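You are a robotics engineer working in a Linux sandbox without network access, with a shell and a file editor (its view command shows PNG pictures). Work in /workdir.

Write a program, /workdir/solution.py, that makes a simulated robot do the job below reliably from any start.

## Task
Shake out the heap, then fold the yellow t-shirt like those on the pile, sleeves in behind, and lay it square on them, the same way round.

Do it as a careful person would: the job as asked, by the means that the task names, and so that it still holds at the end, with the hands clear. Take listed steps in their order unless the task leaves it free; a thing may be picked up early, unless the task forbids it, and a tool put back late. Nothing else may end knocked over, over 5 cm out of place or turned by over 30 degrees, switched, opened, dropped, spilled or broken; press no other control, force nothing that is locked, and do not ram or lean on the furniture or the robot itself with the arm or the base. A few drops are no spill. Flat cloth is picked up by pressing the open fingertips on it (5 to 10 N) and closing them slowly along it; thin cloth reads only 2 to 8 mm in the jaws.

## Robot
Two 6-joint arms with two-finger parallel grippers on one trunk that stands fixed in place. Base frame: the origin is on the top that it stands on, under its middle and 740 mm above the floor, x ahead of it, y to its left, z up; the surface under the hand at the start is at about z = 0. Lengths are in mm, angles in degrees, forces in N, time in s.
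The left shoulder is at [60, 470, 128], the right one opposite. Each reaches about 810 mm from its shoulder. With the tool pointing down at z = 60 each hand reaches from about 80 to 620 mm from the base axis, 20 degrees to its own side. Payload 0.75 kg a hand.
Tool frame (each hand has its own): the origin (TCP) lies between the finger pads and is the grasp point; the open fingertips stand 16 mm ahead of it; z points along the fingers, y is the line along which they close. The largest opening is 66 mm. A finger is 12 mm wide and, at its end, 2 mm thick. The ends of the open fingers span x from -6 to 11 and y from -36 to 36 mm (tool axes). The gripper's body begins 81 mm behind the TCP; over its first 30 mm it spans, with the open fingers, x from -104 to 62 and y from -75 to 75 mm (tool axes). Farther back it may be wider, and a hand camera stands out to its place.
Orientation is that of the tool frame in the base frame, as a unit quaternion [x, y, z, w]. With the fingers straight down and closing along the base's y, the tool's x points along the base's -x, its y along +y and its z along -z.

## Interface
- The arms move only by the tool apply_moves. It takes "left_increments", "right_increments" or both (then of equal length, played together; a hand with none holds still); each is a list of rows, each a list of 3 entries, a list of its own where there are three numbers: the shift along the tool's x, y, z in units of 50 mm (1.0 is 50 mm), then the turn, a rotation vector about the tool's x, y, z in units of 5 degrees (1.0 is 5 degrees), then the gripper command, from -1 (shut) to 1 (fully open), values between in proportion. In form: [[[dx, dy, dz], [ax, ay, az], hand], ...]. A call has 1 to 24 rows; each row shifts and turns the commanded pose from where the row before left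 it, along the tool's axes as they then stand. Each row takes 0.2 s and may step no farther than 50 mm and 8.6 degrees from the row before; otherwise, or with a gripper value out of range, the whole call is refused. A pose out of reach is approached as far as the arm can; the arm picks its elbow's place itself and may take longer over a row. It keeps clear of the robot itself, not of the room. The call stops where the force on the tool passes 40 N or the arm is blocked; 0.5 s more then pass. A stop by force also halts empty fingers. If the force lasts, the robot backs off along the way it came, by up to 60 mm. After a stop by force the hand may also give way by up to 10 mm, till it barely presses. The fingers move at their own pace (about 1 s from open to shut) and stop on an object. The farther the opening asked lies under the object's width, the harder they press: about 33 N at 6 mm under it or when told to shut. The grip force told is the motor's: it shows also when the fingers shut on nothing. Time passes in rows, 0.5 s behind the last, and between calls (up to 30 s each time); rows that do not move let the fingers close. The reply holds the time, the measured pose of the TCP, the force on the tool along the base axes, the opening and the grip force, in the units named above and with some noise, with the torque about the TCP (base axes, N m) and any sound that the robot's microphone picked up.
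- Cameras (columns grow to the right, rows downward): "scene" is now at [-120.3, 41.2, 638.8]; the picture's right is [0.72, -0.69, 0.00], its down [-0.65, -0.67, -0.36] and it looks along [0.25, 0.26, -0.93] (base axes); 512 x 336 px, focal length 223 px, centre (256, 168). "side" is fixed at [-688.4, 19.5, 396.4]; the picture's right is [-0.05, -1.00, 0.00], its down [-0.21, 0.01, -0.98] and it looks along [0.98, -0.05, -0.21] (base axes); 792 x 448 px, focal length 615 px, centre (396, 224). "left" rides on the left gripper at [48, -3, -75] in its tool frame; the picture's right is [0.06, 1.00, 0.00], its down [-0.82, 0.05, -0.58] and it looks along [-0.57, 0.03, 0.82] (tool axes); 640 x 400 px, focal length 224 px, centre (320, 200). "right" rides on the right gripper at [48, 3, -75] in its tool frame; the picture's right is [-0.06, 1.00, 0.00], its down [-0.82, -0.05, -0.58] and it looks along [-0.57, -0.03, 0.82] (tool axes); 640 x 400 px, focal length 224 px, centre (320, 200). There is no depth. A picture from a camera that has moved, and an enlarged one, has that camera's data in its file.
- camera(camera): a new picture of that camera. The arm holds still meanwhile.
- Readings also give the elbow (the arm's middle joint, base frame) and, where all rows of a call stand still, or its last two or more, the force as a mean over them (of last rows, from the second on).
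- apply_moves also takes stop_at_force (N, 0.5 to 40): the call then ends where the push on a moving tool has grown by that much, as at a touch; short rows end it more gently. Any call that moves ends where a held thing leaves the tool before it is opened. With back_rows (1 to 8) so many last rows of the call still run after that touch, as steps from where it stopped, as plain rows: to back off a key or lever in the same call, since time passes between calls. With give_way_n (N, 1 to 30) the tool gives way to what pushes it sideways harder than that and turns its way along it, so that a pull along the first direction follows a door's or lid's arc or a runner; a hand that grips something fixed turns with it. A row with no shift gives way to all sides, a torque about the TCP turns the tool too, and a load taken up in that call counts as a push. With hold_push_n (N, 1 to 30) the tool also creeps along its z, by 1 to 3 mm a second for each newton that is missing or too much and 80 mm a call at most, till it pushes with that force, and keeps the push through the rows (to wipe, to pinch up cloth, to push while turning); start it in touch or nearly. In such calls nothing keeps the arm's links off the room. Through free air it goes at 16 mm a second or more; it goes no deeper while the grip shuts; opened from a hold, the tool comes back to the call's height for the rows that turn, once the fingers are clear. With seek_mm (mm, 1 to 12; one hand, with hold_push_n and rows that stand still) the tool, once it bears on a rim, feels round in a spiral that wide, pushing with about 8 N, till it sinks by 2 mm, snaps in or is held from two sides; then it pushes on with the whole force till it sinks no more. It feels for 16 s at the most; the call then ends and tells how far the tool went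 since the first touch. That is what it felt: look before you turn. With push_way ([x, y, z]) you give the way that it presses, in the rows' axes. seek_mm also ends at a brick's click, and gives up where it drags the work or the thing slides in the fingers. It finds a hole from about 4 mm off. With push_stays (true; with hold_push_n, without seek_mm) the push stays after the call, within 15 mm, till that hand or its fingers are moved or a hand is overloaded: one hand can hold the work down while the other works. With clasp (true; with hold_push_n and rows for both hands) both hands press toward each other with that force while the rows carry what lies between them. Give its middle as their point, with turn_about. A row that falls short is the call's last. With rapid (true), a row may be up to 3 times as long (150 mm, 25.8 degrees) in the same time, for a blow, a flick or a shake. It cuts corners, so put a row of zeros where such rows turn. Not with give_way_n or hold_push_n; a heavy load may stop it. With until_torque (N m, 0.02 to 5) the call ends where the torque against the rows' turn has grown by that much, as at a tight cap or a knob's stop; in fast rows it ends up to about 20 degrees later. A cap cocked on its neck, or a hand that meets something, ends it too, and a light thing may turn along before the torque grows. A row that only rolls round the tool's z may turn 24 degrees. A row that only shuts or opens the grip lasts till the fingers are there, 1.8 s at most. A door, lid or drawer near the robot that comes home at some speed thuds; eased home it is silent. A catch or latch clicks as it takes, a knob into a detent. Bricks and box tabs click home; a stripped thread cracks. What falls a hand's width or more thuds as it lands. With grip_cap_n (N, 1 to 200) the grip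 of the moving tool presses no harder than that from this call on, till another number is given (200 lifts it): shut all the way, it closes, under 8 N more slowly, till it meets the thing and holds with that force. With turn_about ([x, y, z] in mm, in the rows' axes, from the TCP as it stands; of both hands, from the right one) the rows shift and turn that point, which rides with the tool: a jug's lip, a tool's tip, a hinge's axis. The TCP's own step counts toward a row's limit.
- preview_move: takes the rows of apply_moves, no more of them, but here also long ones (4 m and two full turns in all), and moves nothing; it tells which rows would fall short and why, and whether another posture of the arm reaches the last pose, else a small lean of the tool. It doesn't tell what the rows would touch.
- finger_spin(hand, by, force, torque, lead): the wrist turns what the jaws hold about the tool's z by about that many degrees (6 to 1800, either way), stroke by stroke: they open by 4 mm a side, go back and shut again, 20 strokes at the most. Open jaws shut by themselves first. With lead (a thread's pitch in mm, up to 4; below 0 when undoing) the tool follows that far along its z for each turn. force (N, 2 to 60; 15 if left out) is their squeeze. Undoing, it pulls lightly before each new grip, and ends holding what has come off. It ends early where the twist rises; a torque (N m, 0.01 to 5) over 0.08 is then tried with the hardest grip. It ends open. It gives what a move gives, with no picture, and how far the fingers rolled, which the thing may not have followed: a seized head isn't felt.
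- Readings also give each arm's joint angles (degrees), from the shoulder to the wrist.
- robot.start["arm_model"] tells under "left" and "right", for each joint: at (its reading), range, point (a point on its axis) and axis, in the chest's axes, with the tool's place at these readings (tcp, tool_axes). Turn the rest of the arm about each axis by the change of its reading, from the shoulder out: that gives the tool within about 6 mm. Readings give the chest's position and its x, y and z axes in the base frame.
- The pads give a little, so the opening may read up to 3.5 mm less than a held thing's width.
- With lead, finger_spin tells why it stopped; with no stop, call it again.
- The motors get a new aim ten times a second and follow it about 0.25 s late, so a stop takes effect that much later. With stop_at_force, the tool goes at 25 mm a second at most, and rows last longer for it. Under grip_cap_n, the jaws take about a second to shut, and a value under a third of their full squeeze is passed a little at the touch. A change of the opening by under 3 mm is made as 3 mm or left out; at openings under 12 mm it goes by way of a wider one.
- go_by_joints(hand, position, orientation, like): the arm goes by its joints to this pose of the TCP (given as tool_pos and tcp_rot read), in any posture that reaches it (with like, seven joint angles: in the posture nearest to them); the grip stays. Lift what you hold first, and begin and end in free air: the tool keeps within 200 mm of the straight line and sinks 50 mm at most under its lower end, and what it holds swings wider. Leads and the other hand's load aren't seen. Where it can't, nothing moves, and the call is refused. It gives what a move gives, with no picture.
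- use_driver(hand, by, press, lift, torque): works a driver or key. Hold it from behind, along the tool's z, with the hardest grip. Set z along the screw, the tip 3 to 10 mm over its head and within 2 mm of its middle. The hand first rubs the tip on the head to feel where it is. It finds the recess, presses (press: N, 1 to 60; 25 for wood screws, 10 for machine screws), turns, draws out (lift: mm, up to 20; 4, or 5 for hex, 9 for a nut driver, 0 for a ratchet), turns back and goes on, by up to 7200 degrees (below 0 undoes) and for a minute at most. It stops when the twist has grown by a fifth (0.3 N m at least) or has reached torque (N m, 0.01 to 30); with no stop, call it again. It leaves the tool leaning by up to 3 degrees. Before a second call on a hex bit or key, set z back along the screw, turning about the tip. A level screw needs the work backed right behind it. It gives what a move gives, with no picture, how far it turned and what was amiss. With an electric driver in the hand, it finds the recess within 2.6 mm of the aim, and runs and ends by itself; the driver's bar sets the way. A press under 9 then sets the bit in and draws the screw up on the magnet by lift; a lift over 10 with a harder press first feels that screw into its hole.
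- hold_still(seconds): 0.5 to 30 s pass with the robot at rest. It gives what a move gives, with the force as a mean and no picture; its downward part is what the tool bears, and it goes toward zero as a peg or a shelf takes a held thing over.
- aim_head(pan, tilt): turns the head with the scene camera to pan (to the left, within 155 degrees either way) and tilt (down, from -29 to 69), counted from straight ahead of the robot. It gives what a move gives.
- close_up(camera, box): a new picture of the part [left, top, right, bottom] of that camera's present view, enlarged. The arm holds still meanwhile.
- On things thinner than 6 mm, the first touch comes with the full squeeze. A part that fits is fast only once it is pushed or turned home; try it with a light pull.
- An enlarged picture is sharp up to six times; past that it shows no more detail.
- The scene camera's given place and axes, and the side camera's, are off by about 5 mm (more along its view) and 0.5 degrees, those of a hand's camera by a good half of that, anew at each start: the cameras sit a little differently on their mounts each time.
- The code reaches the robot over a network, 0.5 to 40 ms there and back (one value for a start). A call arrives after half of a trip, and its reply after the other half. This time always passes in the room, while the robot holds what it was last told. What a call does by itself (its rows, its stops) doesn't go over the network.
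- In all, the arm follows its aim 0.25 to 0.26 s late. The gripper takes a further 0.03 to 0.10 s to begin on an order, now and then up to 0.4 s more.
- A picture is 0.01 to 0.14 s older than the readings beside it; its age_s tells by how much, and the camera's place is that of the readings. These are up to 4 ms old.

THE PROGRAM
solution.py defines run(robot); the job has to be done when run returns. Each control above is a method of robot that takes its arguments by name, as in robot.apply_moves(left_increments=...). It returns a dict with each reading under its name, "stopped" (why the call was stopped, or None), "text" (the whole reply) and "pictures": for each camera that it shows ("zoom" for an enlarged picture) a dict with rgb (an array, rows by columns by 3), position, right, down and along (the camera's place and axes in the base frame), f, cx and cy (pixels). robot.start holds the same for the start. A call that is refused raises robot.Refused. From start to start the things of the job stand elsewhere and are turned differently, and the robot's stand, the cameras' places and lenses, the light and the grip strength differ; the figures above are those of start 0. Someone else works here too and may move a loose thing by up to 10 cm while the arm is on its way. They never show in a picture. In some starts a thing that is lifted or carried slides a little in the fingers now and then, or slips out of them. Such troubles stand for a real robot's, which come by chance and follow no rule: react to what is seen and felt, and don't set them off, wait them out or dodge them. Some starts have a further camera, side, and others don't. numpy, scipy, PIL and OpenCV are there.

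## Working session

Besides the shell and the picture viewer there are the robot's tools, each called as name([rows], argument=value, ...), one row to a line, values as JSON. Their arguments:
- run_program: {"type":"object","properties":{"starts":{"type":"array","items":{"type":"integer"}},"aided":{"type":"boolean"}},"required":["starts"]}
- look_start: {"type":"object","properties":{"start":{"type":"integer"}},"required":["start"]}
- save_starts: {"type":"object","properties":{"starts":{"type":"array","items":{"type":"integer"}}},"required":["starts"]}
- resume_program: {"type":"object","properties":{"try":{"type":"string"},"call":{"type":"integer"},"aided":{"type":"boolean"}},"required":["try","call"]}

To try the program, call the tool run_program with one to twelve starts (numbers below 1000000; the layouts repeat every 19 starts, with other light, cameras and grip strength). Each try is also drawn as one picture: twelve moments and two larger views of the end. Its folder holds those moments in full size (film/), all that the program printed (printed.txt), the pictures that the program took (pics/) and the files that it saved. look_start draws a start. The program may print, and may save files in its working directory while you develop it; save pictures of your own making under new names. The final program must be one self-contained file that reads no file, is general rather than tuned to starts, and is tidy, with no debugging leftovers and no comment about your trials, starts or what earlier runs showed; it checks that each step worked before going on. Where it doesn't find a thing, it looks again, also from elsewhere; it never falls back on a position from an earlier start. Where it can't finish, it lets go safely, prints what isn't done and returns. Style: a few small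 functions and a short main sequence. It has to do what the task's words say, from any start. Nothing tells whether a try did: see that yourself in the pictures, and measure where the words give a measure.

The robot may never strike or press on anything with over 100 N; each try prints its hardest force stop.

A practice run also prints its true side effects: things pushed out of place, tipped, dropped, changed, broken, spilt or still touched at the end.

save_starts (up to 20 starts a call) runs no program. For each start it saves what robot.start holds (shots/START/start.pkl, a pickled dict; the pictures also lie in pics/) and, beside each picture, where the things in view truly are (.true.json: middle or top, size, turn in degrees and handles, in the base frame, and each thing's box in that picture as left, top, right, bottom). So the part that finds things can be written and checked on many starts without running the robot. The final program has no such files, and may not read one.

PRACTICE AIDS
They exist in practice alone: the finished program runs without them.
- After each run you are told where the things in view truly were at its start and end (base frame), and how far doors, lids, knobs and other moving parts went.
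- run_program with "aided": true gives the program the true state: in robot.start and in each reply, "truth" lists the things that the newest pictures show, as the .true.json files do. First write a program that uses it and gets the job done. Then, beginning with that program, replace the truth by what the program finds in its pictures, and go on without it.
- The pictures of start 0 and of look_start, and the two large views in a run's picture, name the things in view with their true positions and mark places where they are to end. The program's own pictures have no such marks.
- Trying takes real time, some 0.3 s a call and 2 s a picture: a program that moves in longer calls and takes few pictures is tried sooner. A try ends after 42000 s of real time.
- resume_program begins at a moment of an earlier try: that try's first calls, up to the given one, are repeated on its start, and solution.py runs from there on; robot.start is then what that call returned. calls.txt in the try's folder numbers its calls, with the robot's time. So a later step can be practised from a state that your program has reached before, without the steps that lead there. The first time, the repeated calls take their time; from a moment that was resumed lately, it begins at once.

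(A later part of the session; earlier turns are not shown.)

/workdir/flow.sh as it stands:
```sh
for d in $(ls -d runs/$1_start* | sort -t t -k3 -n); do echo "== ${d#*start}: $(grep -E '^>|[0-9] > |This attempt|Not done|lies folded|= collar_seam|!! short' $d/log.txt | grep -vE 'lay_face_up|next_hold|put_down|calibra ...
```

run_program(starts=[140,141,145,147,148,149,151,152,153,160,163,169], aided=true)

```text
start 140: the program ran to its end; ended at 226 s after 217 calls; force stops 0; side effects: class tee is still touched; picture: runs/040_start140/film.png
truly, at the start (base frame, mm): yellow t-shirt middle [121.0, 148.0, 36.0], its own corners (two of the hem, then the upper outer ends) [[194.0, 144.0, 3.0], [109.0, 127.0, 20.0], [105.0, 249.0, 1.0], [175.0, 71.0, 1.0]], the middle of its top edge [29.0, 196.0, 3.0], 17% lying open; folded yellow t-shirt middle [134.0, -231.0, 31.0], turned -116.0 degrees; folded yellow t-shirt middle [144.0, -226.0, 10.0], turned -118.0 degrees
truly, at the end (base frame, mm): yellow t-shirt middle [171.0, 34.0, 294.0], its own corners (two of the hem, then the upper outer ends) [[83.0, 8.0, 213.0], [130.0, 2.0, 65.0], [254.0, 63.0, 77.0], [157.0, 51.0, 569.0]], the middle of its top edge [126.0, 81.0, 321.0], 12% lying open; folded yellow t-shirt middle [134.0, -231.0, 31.0], turned -116.0 degrees; folded yellow t-shirt middle [144.0, -226.0, 10.0], turned -118.0 degrees
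G['limit']: raise TimeUp()
                                        ^^^^^^^^^^^^^^
<run_path>.TimeUp

start 141: the program ran to its end; ended at 225 s after 219 calls; force stops 0; side effects: class tee is still touched; picture: runs/040_start141/film.png
truly, at the start (base frame, mm): yellow t-shirt middle [121.0, 148.0, 36.0], its own corners (two of the hem, then the upper outer ends) [[194.0, 144.0, 3.0], [109.0, 127.0, 20.0], [105.0, 249.0, 1.0], [175.0, 71.0, 1.0]], the middle of its top edge [29.0, 196.0, 3.0], 17% lying open; folded yellow t-shirt middle [179.0, -234.0, 31.0], turned -79.0 degrees; folded yellow t-shirt middle [190.0, -221.0, 10.0], turned -81.0 degrees
truly, at the end (base frame, mm): yellow t-shirt middle [555.0, 168.0, 13.0], its own corners (two of the hem, then the upper outer ends) [[600.0, -69.0, 18.0], [460.0, 45.0, 7.0], [652.0, 326.0, 17.0], [380.0, 117.0, 6.0]], the middle of its top edge [569.0, 312.0, 3.0], 45% lying open; folded yellow t-shirt middle [190.0, -221.0, 10.0], turned -81.0 degrees; layer board middle [365.0, -230.0, -316.0], turned -90.0 degrees
G['limit']: raise TimeUp()
                                        ^^^^^^^^^^^^^^
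<run_path>.TimeUp

start 145: the program ran to its end; ended at 228 s after 221 calls; force stops 1, the hardest at 47 N; side effects: class tee is still touched; picture: runs/040_start145/film.png
truly, at the start (base frame, mm): yellow t-shirt middle [121.0, 148.0, 36.0], its own corners (two of the hem, then the upper outer ends) [[194.0, 144.0, 3.0], [109.0, 127.0, 20.0], [105.0, 249.0, 1.0], [175.0, 71.0, 1.0]], the middle of its top edge [29.0, 196.0, 3.0], 17% lying open; folded yellow t-shirt middle [99.0, -213.0, 31.0], turned -74.0 degrees; folded yellow t-shirt middle [109.0, -200.0, 10.0], turned -76.0 degrees
truly, at the end (base frame, mm): yellow t-shirt middle [179.0, 58.0, 265.0], its own corners (two of the hem, then the upper outer ends) [[140.0, -83.0, 34.0], [215.0, 217.0, 40.0], [193.0, 312.0, 428.0], [149.0, -197.0, 419.0]], the middle of its top edge [123.0, 63.0, 301.0], 22% lying open; folded yellow t-shirt middle [99.0, -213.0, 31.0], turned -74.0 degrees; folded yellow t-shirt middle [109.0, -200.0, 10.0], turned -76.0 degrees
G['limit']: raise TimeUp()
                                        ^^^^^^^^^^^^^^
<run_path>.TimeUp

start 147: the program ran to its end; ended at 226 s after 215 calls; force stops 0; side effects: class tee is still touched; picture: runs/040_start147/film.png
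truly, at the start (base frame, mm): yellow t-shirt middle [121.0, 148.0, 36.0], its own corners (two of the hem, then the upper outer ends) [[194.0, 144.0, 3.0], [109.0, 127.0, 20.0], [105.0, 249.0, 1.0], [175.0, 71.0, 1.0]], the middle of its top edge [29.0, 196.0, 3.0], 17% lying open; folded yellow t-shirt middle [208.0, -207.0, 31.0], turned -90.0 degrees; folded yellow t-shirt middle [217.0, -204.0, 10.0], turned -92.0 degrees; pen stand middle [495.0, 465.0, 695.0], turned -90.0 degrees
truly, at the end (base frame, mm): yellow t-shirt middle [346.0, 119.0, 5.0], its own corners (two of the hem, then the upper outer ends) [[96.0, 306.0, 6.0], [103.0, -17.0, 20.0], [477.0, -43.0, 1.0], [454.0, 309.0, 1.0]], the middle of its top edge [563.0, 97.0, 2.0], 90% lying open; folded yellow t-shirt middle [217.0, -204.0, 10.0], turned -92.0 degrees; folded yellow t-shirt middle [208.0, -207.0, 31.0], turned -90.0 degrees; lower teeth layer middle [451.0, 101.0, -303.0], turned -90.0 degrees; skull plinth middle [367.0, -35.0, -308.0], turned -90.0 degrees; eye layer middle [277.0, 101.0, -303.0], turned -90.0 degrees; forehead layer middle [479.0, 219.0, -303.0], turned -90.0 degrees; cheek layer middle [453.0, -171.0, -303.0], turned -90.0 degrees; skull board middle [365.0, 160.0, -316.0], turned -90.0 degrees; dome layer middle [243.0, 219.0, -304.0], turned -90.0 degrees; crown layer middle [358.0, 219.0, -297.0], turned -90.0 degrees; chin layer middle [277.0, -171.0, -303.0], turned -90.0 degrees
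truly, parts that move: brown card box right back ear turns from 90 (shut) to 0 (open) degrees: 0 at the start, 0 to 0 on the way, 0 at the end; brown card box right side turns from 90 (shut) to 0 (open) degrees: 0 at the start, 0 to 0 on the way, 0 at the end; brown card box right lid wing turns from 90 (shut) to 0 (open) degrees: 0 at the start, 0 to 0 on the way, 0 at the end; brown card box right front ear turns from 90 (shut) to 0 (open) degrees: -0 at the start, -0 to -0 on the way, -0 at the end; brown card box lid turns from 90 (shut) to 0 (open) degrees: 0 at the start, 0 to 0 on the way, 0 at the end; brown card box back wall turns from 90 (shut) to 0 (open) degrees: -0 at the start, -0 to -0 on the way, -0 at the end; brown card box left lid wing turns from 90 (shut) to 0 (open) degrees: 0 at the start, 0 to 0 on the way, 0 at the end; brown card box left back ear turns from 90 (shut) to 0 (open) degrees: 0 at the start, 0 to 0 on the way, 0 at the end
G['limit']: raise TimeUp()
                                        ^^^^^^^^^^^^^^
<run_path>.TimeUp

start 148: the program ran to its end; ended at 226 s after 222 calls; force stops 0; side effects: class tee is still touched; picture: runs/040_start148/film.png
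truly, at the start (base frame, mm): yellow t-shirt middle [121.0, 148.0, 36.0], its own corners (two of the hem, then the upper outer ends) [[194.0, 144.0, 3.0], [109.0, 127.0, 20.0], [105.0, 249.0, 1.0], [175.0, 71.0, 1.0]], the middle of its top edge [29.0, 196.0, 3.0], 17% lying open; folded yellow t-shirt middle [201.0, -215.0, 31.0], turned -91.0 degrees; folded yellow t-shirt middle [210.0, -213.0, 10.0], turned -94.0 degrees
truly, at the end (base frame, mm): yellow t-shirt middle [344.0, 215.0, 12.0], its own corners (two of the hem, then the upper outer ends) [[368.0, 186.0, 8.0], [129.0, 142.0, 1.0], [225.0, 13.0, 14.0], [522.0, 401.0, 35.0]], the middle of its top edge [334.0, 260.0, 31.0], 46% lying open; folded yellow t-shirt middle [210.0, -213.0, 10.0], turned -94.0 degrees; folded yellow t-shirt middle [200.0, -214.0, 31.0], turned -91.0 degrees
G['limit']: raise TimeUp()
                                        ^^^^^^^^^^^^^^
<run_path>.TimeUp

start 149: the program ran to its end; ended at 137 s after 151 calls; force stops 0; side effects: none; picture: runs/040_start149/film.png
truly, at the start (base frame, mm): yellow t-shirt middle [121.0, 148.0, 36.0], its own corners (two of the hem, then the upper outer ends) [[194.0, 144.0, 3.0], [109.0, 127.0, 20.0], [105.0, 249.0, 1.0], [175.0, 71.0, 1.0]], the middle of its top edge [29.0, 196.0, 3.0], 17% lying open; folded yellow t-shirt middle [135.0, -215.0, 31.0], turned -97.0 degrees; folded yellow t-shirt middle [144.0, -218.0, 10.0], turned -99.0 degrees
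truly, at the end (base frame, mm): yellow t-shirt middle [124.0, -203.0, 58.0], its own corners (two of the hem, then the upper outer ends) [[229.0, -174.0, 45.0], [226.0, -216.0, 46.0], [167.0, -168.0, 62.0], [144.0, -240.0, 56.0]], the middle of its top edge [248.0, -215.0, 46.0], 26% lying open; folded yellow t-shirt middle [135.0, -215.0, 31.0], turned -97.0 degrees; folded yellow t-shirt middle [144.0, -218.0, 10.0], turned -99.0 degrees

start 151: the program ran to its end; ended at 228 s after 218 calls; force stops 0; side effects: class tee is still touched; picture: runs/040_start151/film.png
truly, at the start (base frame, mm): yellow t-shirt middle [121.0, 148.0, 36.0], its own corners (two of the hem, then the upper outer ends) [[194.0, 144.0, 3.0], [109.0, 127.0, 20.0], [105.0, 249.0, 1.0], [175.0, 71.0, 1.0]], the middle of its top edge [29.0, 196.0, 3.0], 17% lying open; folded yellow t-shirt middle [248.0, -218.0, 31.0], turned -100.0 degrees; folded yellow t-shirt middle [258.0, -222.0, 10.0], turned -103.0 degrees
truly, at the end (base frame, mm): yellow t-shirt middle [345.0, 127.0, 5.0], its own corners (two of the hem, then the upper outer ends) [[82.0, 286.0, 8.0], [102.0, -54.0, 12.0], [460.0, -43.0, 1.0], [439.0, 280.0, 1.0]], the middle of its top edge [565.0, 136.0, 2.0], 92% lying open; folded yellow t-shirt middle [258.0, -222.0, 10.0], turned -103.0 degrees; folded yellow t-shirt middle [248.0, -218.0, 31.0], turned -100.0 degrees
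G['limit']: raise TimeUp()
                                        ^^^^^^^^^^^^^^
<run_path>.TimeUp

start 152: the program ran to its end; ended at 230 s after 215 calls; force stops 0; side effects: class tee is still touched; picture: runs/040_start152/film.png
truly, at the start (base frame, mm): yellow t-shirt middle [129.0, 162.0, 36.0], its own corners (two of the hem, then the upper outer ends) [[56.0, 166.0, 3.0], [141.0, 183.0, 20.0], [145.0, 61.0, 1.0], [75.0, 239.0, 1.0]], the middle of its top edge [221.0, 114.0, 3.0], 17% lying open; folded yellow t-shirt middle [76.0, -247.0, 31.0], turned -95.0 degrees; folded yellow t-shirt middle [85.0, -249.0, 10.0], turned -97.0 degrees
truly, at the end (base frame, mm): yellow t-shirt middle [113.0, 48.0, 265.0], its own corners (two of the hem, then the upper outer ends) [[124.0, -11.0, 156.0], [52.0, 16.0, 2.0], [143.0, 68.0, 63.0], [139.0, 31.0, 527.0]], the middle of its top edge [175.0, -4.0, 333.0], 12% lying open; folded yellow t-shirt middle [76.0, -247.0, 31.0], turned -95.0 degrees; folded yellow t-shirt middle [85.0, -249.0, 10.0], turned -97.0 degrees
G['limit']: raise TimeUp()
                                        ^^^^^^^^^^^^^^
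<run_path>.TimeUp

start 153: the program ran to its end; ended at 229 s after 220 calls; force stops 0; side effects: class tee is still touched; picture: runs/040_start153/film.png
truly, at the start (base frame, mm): yellow t-shirt middle [79.0, 212.0, 36.0], its own corners (two of the hem, then the upper outer ends) [[6.0, 216.0, 3.0], [91.0, 233.0, 20.0], [95.0, 111.0, 1.0], [25.0, 289.0, 1.0]], the middle of its top edge [171.0, 164.0, 3.0], 17% lying open; folded yellow t-shirt middle [97.0, -203.0, 31.0], turned -73.0 degrees; folded yellow t-shirt middle [106.0, -190.0, 10.0], turned -76.0 degrees
truly, at the end (base frame, mm): yellow t-shirt middle [177.0, 53.0, 251.0], its own corners (two of the hem, then the upper outer ends) [[221.0, 36.0, 32.0], [201.0, 76.0, 20.0], [136.0, 7.0, 261.0], [239.0, 65.0, 266.0]], the middle of its top edge [157.0, 50.0, 397.0], 10% lying open; folded yellow t-shirt middle [97.0, -203.0, 31.0], turned -73.0 degrees; folded yellow t-shirt middle [106.0, -190.0, 10.0], turned -76.0 degrees
G['limit']: raise TimeUp()
                                        ^^^^^^^^^^^^^^
<run_path>.TimeUp

start 160: the program ran to its end; ended at 141 s after 159 calls; force stops 0; side effects: none; picture: runs/040_start160/film.png
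truly, at the start (base frame, mm): yellow t-shirt middle [121.0, 148.0, 36.0], its own corners (two of the hem, then the upper outer ends) [[194.0, 144.0, 3.0], [109.0, 127.0, 20.0], [105.0, 249.0, 1.0], [175.0, 71.0, 1.0]], the middle of its top edge [29.0, 196.0, 3.0], 17% lying open; folded yellow t-shirt middle [179.0, -234.0, 31.0], turned -79.0 degrees; folded yellow t-shirt middle [190.0, -221.0, 10.0], turned -81.0 degrees
truly, at the end (base frame, mm): yellow t-shirt middle [175.0, -233.0, 53.0], its own corners (two of the hem, then the upper outer ends) [[273.0, -156.0, 47.0], [297.0, -275.0, 49.0], [218.0, -167.0, 55.0], [219.0, -288.0, 56.0]], the middle of its top edge [297.0, -201.0, 40.0], 28% lying open; folded yellow t-shirt middle [179.0, -234.0, 31.0], turned -79.0 degrees; folded yellow t-shirt middle [190.0, -221.0, 10.0], turned -81.0 degrees

start 163: the program ran to its end; ended at 228 s after 222 calls; force stops 0; side effects: none; picture: runs/040_start163/film.png
truly, at the start (base frame, mm): yellow t-shirt middle [71.0, 198.0, 36.0], its own corners (two of the hem, then the upper outer ends) [[144.0, 194.0, 3.0], [59.0, 177.0, 20.0], [55.0, 299.0, 1.0], [125.0, 121.0, 1.0]], the middle of its top edge [-21.0, 246.0, 3.0], 17% lying open
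truly, at the end (base frame, mm): yellow t-shirt middle [548.0, 110.0, 9.0], its own corners (two of the hem, then the upper outer ends) [[623.0, 385.0, 2.0], [438.0, 253.0, 5.0], [502.0, -98.0, 10.0], [378.0, 153.0, 5.0]], the middle of its top edge [535.0, -77.0, 11.0], 49% lying open; folded yellow t-shirt middle [56.0, -199.0, 31.0], turned -75.0 degrees; folded yellow t-shirt middle [66.0, -186.0, 10.0], turned -78.0 degrees; skull board middle [315.0, 210.0, -316.0], turned -90.0 degrees; eye layer middle [227.0, 151.0, -303.0], turned -90.0 degrees; dome layer middle [193.0, 269.0, -304.0], turned -90.0 degrees
truly, parts that move: brown card box right front ear turns from 90 (shut) to 0 (open) degrees: -0 at the start, -0 to -0 on the way, -0 at the end; brown card box front wall turns from 90 (shut) to 0 (open) degrees: -0 at the start, -0 to -0 on the way, -0 at the end; brown card box wall top turns from 90 (shut) to 0 (open) degrees: -0 at the start, -0 to -0 on the way, -0 at the end; brown card box inner wall turns from 90 (shut) to 0 (open) degrees: 0 at the start, 0 to 0 on the way, 0 at the end
G['limit']: raise TimeUp()
                                        ^^^^^^^^^^^^^^
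<run_path>.TimeUp

start 169: the program ran to its end; ended at 226 s after 222 calls; force stops 0; side effects: class tee is still touched; picture: runs/040_start169/film.png
truly, at the start (base frame, mm): yellow t-shirt middle [129.0, 112.0, 36.0], its own corners (two of the hem, then the upper outer ends) [[56.0, 116.0, 3.0], [141.0, 133.0, 20.0], [145.0, 11.0, 1.0], [75.0, 189.0, 1.0]], the middle of its top edge [221.0, 64.0, 3.0], 17% lying open; folded yellow t-shirt middle [188.0, -246.0, 31.0], turned -62.0 degrees; folded yellow t-shirt middle [188.0, -244.0, 10.0], turned -62.0 degrees
truly, at the end (base frame, mm): yellow t-shirt middle [149.0, 61.0, 291.0], its own corners (two of the hem, then the upper outer ends) [[152.0, 225.0, 59.0], [132.0, -109.0, 62.0], [124.0, -191.0, 424.0], [167.0, 316.0, 450.0]], the middle of its top edge [98.0, 74.0, 327.0], 19% lying open; folded yellow t-shirt middle [188.0, -246.0, 31.0], turned -62.0 degrees; folded yellow t-shirt middle [188.0, -244.0, 10.0], turned -62.0 degrees
G['limit']: raise TimeUp()
                                        ^^^^^^^^^^^^^^
<run_path>.TimeUp
```

```bash
cd /workdir; ls runs | tail -20; sh flow.sh 040
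```

```text
039_start136
039_start137
039_start138
039_start139
039_start143
039_start144
039_start146
039_start150
040_start140
040_start141
040_start145
040_start147
040_start148
040_start149
040_start151
040_start152
040_start153
040_start160
040_start163
040_start169
== 140: pick_up@8 ends@17 drape@48 drape@63 LAY@78 U@94 X@107 !! the shirt stands out beyond the pile's edges. take_back@143 pick_up@165 ends@170 drape@202 ends@220 
== 141: pick_up@7 ends@16 drape@49 drape@64 drape@74 LAY@91 U@107 X@120 !! the shirt stands out beyond the pile's edges. take_back@155 pick_up@177 ends@182 drape@215 
== 145: pick_up@8 ends@17 drape@49 drape@65 LAY@80 U@97 X@110 !! the shirt stands out beyond the pile's edges. take_back@145 pick_up@167 ends@174 drape@189 ends@207 drape@222 
== 147: pick_up@8 ends@17 drape@49 LAY@64 U@79 X@92 !! the shirt stands out beyond the pile's edges. take_back@129 pick_up@152 ends@158 drape@173 drape@188 LAY@204 U@219 
== 148: pick_up@8 ends@17 drape@48 drape@64 LAY@81 U@96 X@109 !! the shirt stands out beyond the pile's edges. take_back@144 pick_up@165 ends@179 drape@194 ends@212 
== 149: pick_up@7 ends@16 drape@47 drape@56 LAY@72 U@88 X@102   = collar_seam [(130,10) 0.03] The shirt lies folded on the pile. 
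== 151: pick_up@7 ends@17 drape@49 LAY@66 U@81 X@94 !! the shirt is wider than the pile. take_back@132 pick_up@154 ends@160 drape@175 drape@190 LAY@207 U@223 
== 152: pick_up@7 ends@16 drape@47 LAY@64 U@80 X@93 !! the shirt stands out beyond the pile's edges. take_back@127 pick_up@150 ends@156 drape@171 drape@186 LAY@203 ends@224 
== 153: pick_up@9 ends@19 drape@51 ends@69 drape@84 drape@99 LAY@115 U@131 X@144 !! the shirt stands out beyond the pile's edges. take_back@179 pick_up@200 ends@206 
== 160: pick_up@8 ends@17 drape@49 drape@58 LAY@75 U@90 X@104   = collar_seam [(128,6) 0.03] The shirt lies folded on the pile. 
== 163: pick_up@7 ends@17 drape@50 LAY@66 U@83 X@101 !! the shirt stands out beyond the pile's edges. take_back@137 pick_up@159 ends@165 drape@180 ends@197 drape@213 
== 169: pick_up@8 ends@17 drape@48 LAY@64 U@79 X@92 !! the shirt stands out beyond the pile's edges. take_back@129 pick_up@151 ends@157 drape@171 ends@190 drape@205 drape@220 
```

```bash
cd /workdir; cat src/d_task.py
```

```text
def calibrate(arms, eyes):
    """Touches the bare table with both hands and shifts the camera so that it sees them where they are read."""
    arms.park()
    eyes.look()
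    cloth = GRID[eyes.cloth]
    for x in (450, 500, 400, 300, 200):
        spots = {"left": Spot(np.array([x, 200.0]), toward(-90)), "right": Spot(np.array([x, 20.0]), toward(90))}
        if all((np.linalg.norm(cloth - spot.place, axis=1) > 70).all() for spot in spots.values()):
            break
    else:
        return
    arms.grip.update({h: SHUT for h in HANDS})
    touch_down(arms, {h: spots[h].place for h in HANDS}, {h: pinch_axes(h, spots[h], 25) for h in HANDS})
    errors = {}
    for hand in HANDS:
        tip, axes = arms.pose(hand)
        tip = at(tip + 2.5 * axes[:, 0], 0)
        seen = fingertip_in(eyes.close_up(tip[0] + [-90, 90], tip[1] + [-80, 80]), tip, axes)
        if seen is not None and np.linalg.norm(tip - seen) < 28:
            errors[hand] = tip - seen
    if errors:
        eyes.offset = np.mean(list(errors.values()), axis=0)
        arms.misread.update({h: (error - eyes.offset)[:2] for h, error in errors.items()})
    arms.by(HANDS, 80 * UP)


def survey(arms, eyes):
    """Clears the view and looks at the table, from other sides too if the pile or the shirt does not show."""
    arms.park()
    for pan in (0, -20, 20, 0):
        if pan != eyes.pan:
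            eyes.turn_to(pan)
        eyes.look()
        if (eyes.find_pile() or eyes.pile) and blobs(eyes.cloth & ~eyes.pile_area):
            break
    return GRID[eyes.shirt()]


def farthest_corner(points, origin):
    """The spot at the corner farthest from `origin` that the left hand can pinch."""
    rest = points
    while len(rest):
        corner = rest[np.argmax(np.linalg.norm(rest - origin, axis=1))]
        spot = spot_at(points, corner)
        if pinch_axes("left", spot) is not None:
            return spot
        rest = rest[np.linalg.norm(rest - corner, axis=1) > 90]
    raise Mishap("the shirt lies out of reach")


def pick_up(arms, eyes):
    """Takes the shirt in the left hand: a heap by its top, anything flatter by the corner nearest the robot."""
    points = survey(arms, eyes)
    if np.linalg.norm(points - points.mean(0), axis=1).max() < 170:
        arms.grip["left"] = OPEN
        arms.reach({"left": at(eyes.raised(points.mean(0), 60.0), 175)}).by(["left"], -110 * UP).run()
        shut(arms, ["left"])
        if arms.holding():
            return
        release(arms, ["left"]).by(["left"], 70 * UP)
        points = survey(arms, eyes)
    pinch(arms, {"left": farthest_corner(points, FAR_AHEAD)}, 0.5)


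def take_by_ends(arms, eyes):
    """Shakes the shirt from the left hand and trails it out, until it hangs at full length; the right takes its far end."""
    end = np.array([540.0, 400.0])
    for _ in range(4):
        arms.by(["left"], 90 * UP).reach({"left": (200, 90, 630), "right": PARK["right"]}, 30)
        shake(arms, ["left"]).reach({"left": (140, 30, 540)}, 30).reach({"left": at(end, 35)}).run()
        eyes.look()
        points = GRID[eyes.shirt()]
        spot = farthest_corner(points, end)
        if np.linalg.norm(spot.place - end) > 445 and pinch_axes("right", spot) is not None:
            return pinch(arms, {"right": spot}, 0.4)
        release(arms, ["left"], 0.6)
        pinch(arms, {"left": spot}, 0.4)
    raise Mishap("the shirt does not hang out to its length")


def drape(arms):
    """Spreads the shirt between the hands, shakes it and draws it away from the robot over the table."""
    span = arms.span() + 8
    z, left, angle = (445, (168, 315), 84) if span > 400 else (510, (200, 260), 90)
    arms.by(HANDS, 60 * UP).reach(pair((270, 130), 90, z, span))
    shake(arms, HANDS).reach(pair(left - toward(angle) * span / 2, angle, z - 5, span))
    arms.reach(pair((535, 145), 90, 35, span), 20).reach(pair((635, 135), 90, 30, span), 38).run()


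def next_hold(arms, eyes):
    """The spots of the draped shirt that the hands should change to: none if they have its hem, None if no change helps."""
    eyes.look()
    cloth = eyes.shirt()
    points, tips = GRID[cloth], {h: arms.tip(h)[:2] + (10, 0) for h in HANDS}
    overlap, corners = fit_draped(cloth, tips["left"], tips["right"])
    if overlap < 0.86:
        return None
    hem, cuffs = sorted(corners[:2], key=lambda c: -c.place[1]), sorted(corners[2:], key=lambda c: c.free)
    on_hem, on_cuff = ([h for h in HANDS if any(np.linalg.norm(c.place - tips[h]) < 85 for c in kind)] for kind in (hem, cuffs))
    if len(on_hem) == 2:
        wanted = {}
    elif hem[0].free and hem[1].free:
        wanted = dict(zip(HANDS, hem))
    elif len(on_cuff) == 1 and cuffs[1].free:
        wanted = {OTHER[on_cuff[0]]: cuffs[1]}
    elif on_hem:
        wanted = {OTHER[on_hem[0]]: max(hem, key=lambda c: np.linalg.norm(c.place - tips[on_hem[0]]))}
    else:
        return None
    spots = {h: corner_near(points, corner.place, corner.way) for h, corner in wanted.items()}
    return spots if all(pinch_axes(h, spot) is not None for h, spot in spots.items()) else None


def take_by_hem(arms, eyes):
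    """From any hold with both hands, changes the hold until each hand has a corner of the hem."""
    tucks = 0
    for _ in range(9):
        drape(arms)
        spots = next_hold(arms, eyes)
        points = GRID[eyes.shirt()]
        if spots is None:
            release(arms, HANDS, 0.3).reach({"right": PARK["right"]})
            pinch(arms, {"left": farthest_corner(points, FAR_AHEAD)}, 0.4)
            take_by_ends(arms, eyes)
        elif len(spots) == 2 and tucks < 2 and any(tucked_under(points, spot) for spot in spots.values()):
            tucks += 1
        else:
            if spots:
                pinch(release(arms, spots, 0.3), spots)
            if len(spots) != 1 and 250 < arms.span() < 370:
                return
    raise Mishap("the hem was not found")


def lay_out(arms):
    """Hangs the shirt by its hem and lays it flat, the collar away from the robot."""
    span = np.clip(arms.span() + 10, 310, 345)
    arms.by(HANDS, 60 * UP).reach(pair((340, 120), 90, 520, span), 50).reach(pair((610, 120), 90, 515, span), 90).run()
    arms.reach(pair((160, 126), 90, 35, span)).to(pair((100, 126), 90, 10, span)).run()
    release(arms, HANDS)


def body_of(points):
    """The outline of the laid-out shirt along its centre line, and that line's t."""
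    rough = Outline(points, 0.0)
    stations = rough.near + np.arange(30, 251, 20)
    middles = [rough.edges(s).mean() for s in stations]
    shape = Outline(points, math.degrees(math.atan(np.polyfit(stations, middles, 1)[0])))
    return shape, np.median([shape.edges(shape.near + s).mean() for s in range(30, 251, 20)])


def collar_of(shape, centre):
    """The t of the collar's middle, and by how much the far edge differs from the pattern's there."""
    ts = np.arange(-112.0, 113.0, 8.0)
    neckline = np.interp(abs(ts), HALF_PATTERN[:3:-1, 1], HALF_PATTERN[:3:-1, 0])
    fits = []
    for middle in centre + np.arange(-30.0, 31.0, 2.0):
        gaps = [shape.s[abs(shape.t - middle - t) < 3].max(initial=0) for t in ts] - neckline
        fits.append((abs(gaps - np.polyval(np.polyfit(ts, gaps, 1), ts)).mean(), middle))
    return min(fits)[::-1]


def lies_flat(shape, centre):
    widths = [np.ptp(shape.edges(shape.near + s)) for s in range(50, 231, 20)]
    collar, misfit = collar_of(shape, centre)
    return (322 < min(widths) and max(widths) < 385 and 452 < np.ptp(shape.ends(centre - 100)) < 505
            and abs(collar - centre) < 17 and misfit < 3.5)


def print_offset(eyes, shape, centre):
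    """How far the chest print lies off the centre line; None if it does not show."""
    marks = GRID[ink(eyes.plan, eyes.shirt()) > 0.12]
    s, t = marks @ shape.along - shape.near, marks @ shape.across - centre
    inked = np.histogram2d(s, t, bins=(10, 6), range=((240, 400), (-48, 48)))[0] > 1
    if inked.mean() < 0.3:
        return None
    return abs(np.percentile(t[(s > 235) & (s < 400) & (abs(t) < 75)], [15, 85]).mean())


def lay_face_up(arms, eyes):
    """Shakes the shirt out and lays it down until it is smooth and face up. Gives its outline and centre line.

    Begun anew from its left hem corner, it shows the same face again; from its right cuff, the other."""
    pick_up(arms, eyes)
    for _ in range(4):
        take_by_ends(arms, eyes)
        take_by_hem(arms, eyes)
        lay_out(arms)
        points = survey(arms, eyes)
        shape, centre = body_of(points)
        offset = print_offset(eyes, shape, centre)
        face_up = offset is not None
        if face_up and offset < 15 and lies_flat(shape, centre):
            return shape, centre
        pinch(arms, {"left": farthest_corner(points, (1500, -1000) if face_up else (200, 1500))}, 0.4)
    raise Mishap("the shirt does not lie flat and face up")


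def fold_sides_under(arms, eyes, shape, centre):
    """Lifts the shirt along its right fold line, so that this side hangs behind, and lays it over its own left side."""
    shoulder, hem = collar_of(shape, centre)[0] - 90, centre - 100
    pinch(arms, {"left": Spot(shape.place(shape.ends(shoulder)[1] - 18, shoulder), -shape.along),
                 "right": Spot(shape.place(shape.ends(hem)[0] + 13, hem), shape.along)})
    span, sweep = arms.span() + 6, np.array([236.0, 173.0])

    def line(ys, z):
        near = 615 - span
        return {"left": (near + math.sqrt(span**2 - (ys[0] - ys[1])**2), 15 + ys[0], z), "right": (near, 15 + ys[1], z + 8)}

    for tolerance in (11, 13, 18):
        arms.by(HANDS, 60 * UP).to(line(sweep - (243, 175), 385)).to(line(sweep, 205), step=30).run()
        for ys, z in (((145, 125), 145), ((92, 86), 75), ((32, 30), 24), ((0, 0), 10)):
            arms.to(line(ys, z), step=30)
        arms.run()
        eyes.look()
        excess = np.ptp(Outline(GRID[eyes.shirt()], 0.0).edges(428)) - STRIP_WIDTH
        if abs(excess) < tolerance:
            return release(arms, HANDS, -0.3)
        sweep = np.clip(sweep - 2 * excess, (196, 150), (285, 215))
    raise Mishap("the sides did not fold to the pile's width")


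def fold_onto_pile(arms, eyes):
    """Lifts the strip across its middle, its ends still on the table, and draws it onto the pile, the collar half on top."""
    strip = Outline(survey(arms, eyes))
    widths = [np.ptp(strip.edges(s)) for s in np.linspace(strip.near + 25, strip.far - 60, 14)]
    if not (465 < strip.length < 520 and 160 < min(widths) and max(widths) < 225):
        raise Mishap("the sides are not folded neatly")
    if eyes.pile is None:
        raise Mishap("the pile is not to be seen")
    fold = (strip.near + strip.far) / 2 - 7
    right, left = strip.edges(fold)
    pinch(arms, {"left": Spot(strip.place(fold + 3, left - 27) + arms.misread["left"], -strip.across),
                 "right": Spot(strip.place(fold - 3, right + 25) + arms.misread["right"], strip.across)},
          OPEN, least_lean=25, level=4.0)
    span, tilt = arms.span() + 6, (arms.tip("left") - arms.tip("right"))[2] / 2

    def line(middle, angle, z):
        tips = pair(middle, angle + 90, z, span)
        return {"left": tips["left"] + tilt * UP, "right": tips["right"] - tilt * UP}

    for shift, z in ((25, 72), (120, 172), (165, 172), (-100, 160)):
        arms.to(line(strip.place(fold + shift, (right + left) / 2), strip.angle, z), step=35)
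    pile, angle = eyes.pile_for_arms()
    # The trailing ends lag to the left, the more so the farther the pile is turned that way.
    way, aside = toward(angle), (3 + 0.4 * angle) * toward(angle - 90)
    arms.to(line(pile + 170 * way + 220 * toward(90 + min(angle, 0)), (strip.angle + angle) / 2, 172), step=35)
    arms.to(line(pile + 170 * way + aside + 15 * toward(angle - 90), angle, 168), step=35).run()
    clear_of_mast = {"left": turned(tool_axes(angle - 90), at(toward(130), 0), 35), "right": tool_axes(angle + 90, 5)}
    arms.carry([line(pile + shift * way + aside, angle, z) for shift, z in OVER_PILE], clear_of_mast)
    pile = pile + eyes.follow_pile()
    arms.carry([line(pile + shift * way, angle, z) for shift, z in ONTO_PILE])
    release(arms, HANDS, -0.1).by(HANDS, np.array([60.0, 0.0, 100.0]))


def fault_on_pile(arms, eyes):
    """What is amiss with the shirt as it lies on the pile, or None."""
    arms.park()
    eyes.look()
    if len(blobs(eyes.cloth)) != 1:
        return "the shirt did not stay on the pile"
    cloth = eyes.on_pile(blobs(eyes.cloth)[0]) > 0.5
    # Lower layers appear shifted toward the camera, which is nearer and farther left than the pile.
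    beyond = max(abs(PILE_S[cloth.any(1)] + 3).max() - FOLDED_LENGTH / 2 - 5, abs(PILE_T[cloth.any(0)] - 2).max() - FOLDED_WIDTH / 2)
    if beyond > (CLOSE_TOLERANCE if arms.reply["time"] < AMPLE_TIME else TOLERANCE):
        return "the shirt stands out beyond the pile's edges"
    if PILE_T[cloth[PILE_S > 75].any(0)].max(initial=0) - PILE_T[cloth.any(0)][0] > FOLDED_WIDTH + TOLERANCE - 3:
        return "the shirt is wider than the pile"
    neck, clearness = collar_seam(eyes.on_pile(ink(eyes.plan, eyes.cloth)))
    if clearness < 0.016 or abs(neck - (FOLDED_LENGTH / 2, -4)).max() > TOLERANCE - 4:
        return "the collar does not show in the middle of the far edge"
    return None


def take_back(arms, eyes):
    """If the shirt is on the pile, lifts it off by its top layers, with the fingertips above the shirts beneath it."""
    eyes.look()
    if eyes.pile is None or len(blobs(eyes.cloth)) != 1:
        return
    pile, angle = eyes.pile_for_arms()
    spot = Spot(pile + 50 * toward(angle), toward(angle + 90))
    axes = {"right": pinch_axes("right", spot)}
    for z in (54, 47, 40, 33):
        arms.grip["right"] = 0.4
        arms.to({"right": at(spot.place, 120)}, axes).run()
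        arms.carry([{"right": at(spot.place, z)}])
        shut(arms, ["right"])
        arms.by(["right"], 30 * UP).run()
        if arms.holding():
            arms.reach({"right": at(pile + 150 * toward(angle), 480)}, 30).run()
            break
    put_down(arms)


def run(robot):
    arms, eyes = Arms(robot), Eyes(robot)
    folded = False
    for attempt in range(ATTEMPTS):
        try:
            if attempt == 0:
                calibrate(arms, eyes)
            if folded:
                take_back(arms, eyes)
            folded = False
            fold_sides_under(arms, eyes, *lay_face_up(arms, eyes))
            folded = True
            fold_onto_pile(arms, eyes)
            fault = fault_on_pile(arms, eyes)
        except (Mishap, robot.Refused) as mishap:
            fault = str(mishap)
            put_down(arms)
        if fault is None or arms.reply["time"] > TIME_FOR_ATTEMPTS:
            break
        print(f"This attempt failed: {fault}.")
    print("The shirt lies folded on the pile." if fault is None else f"Not done, it is not neatly folded on the pile: {fault}.")
```

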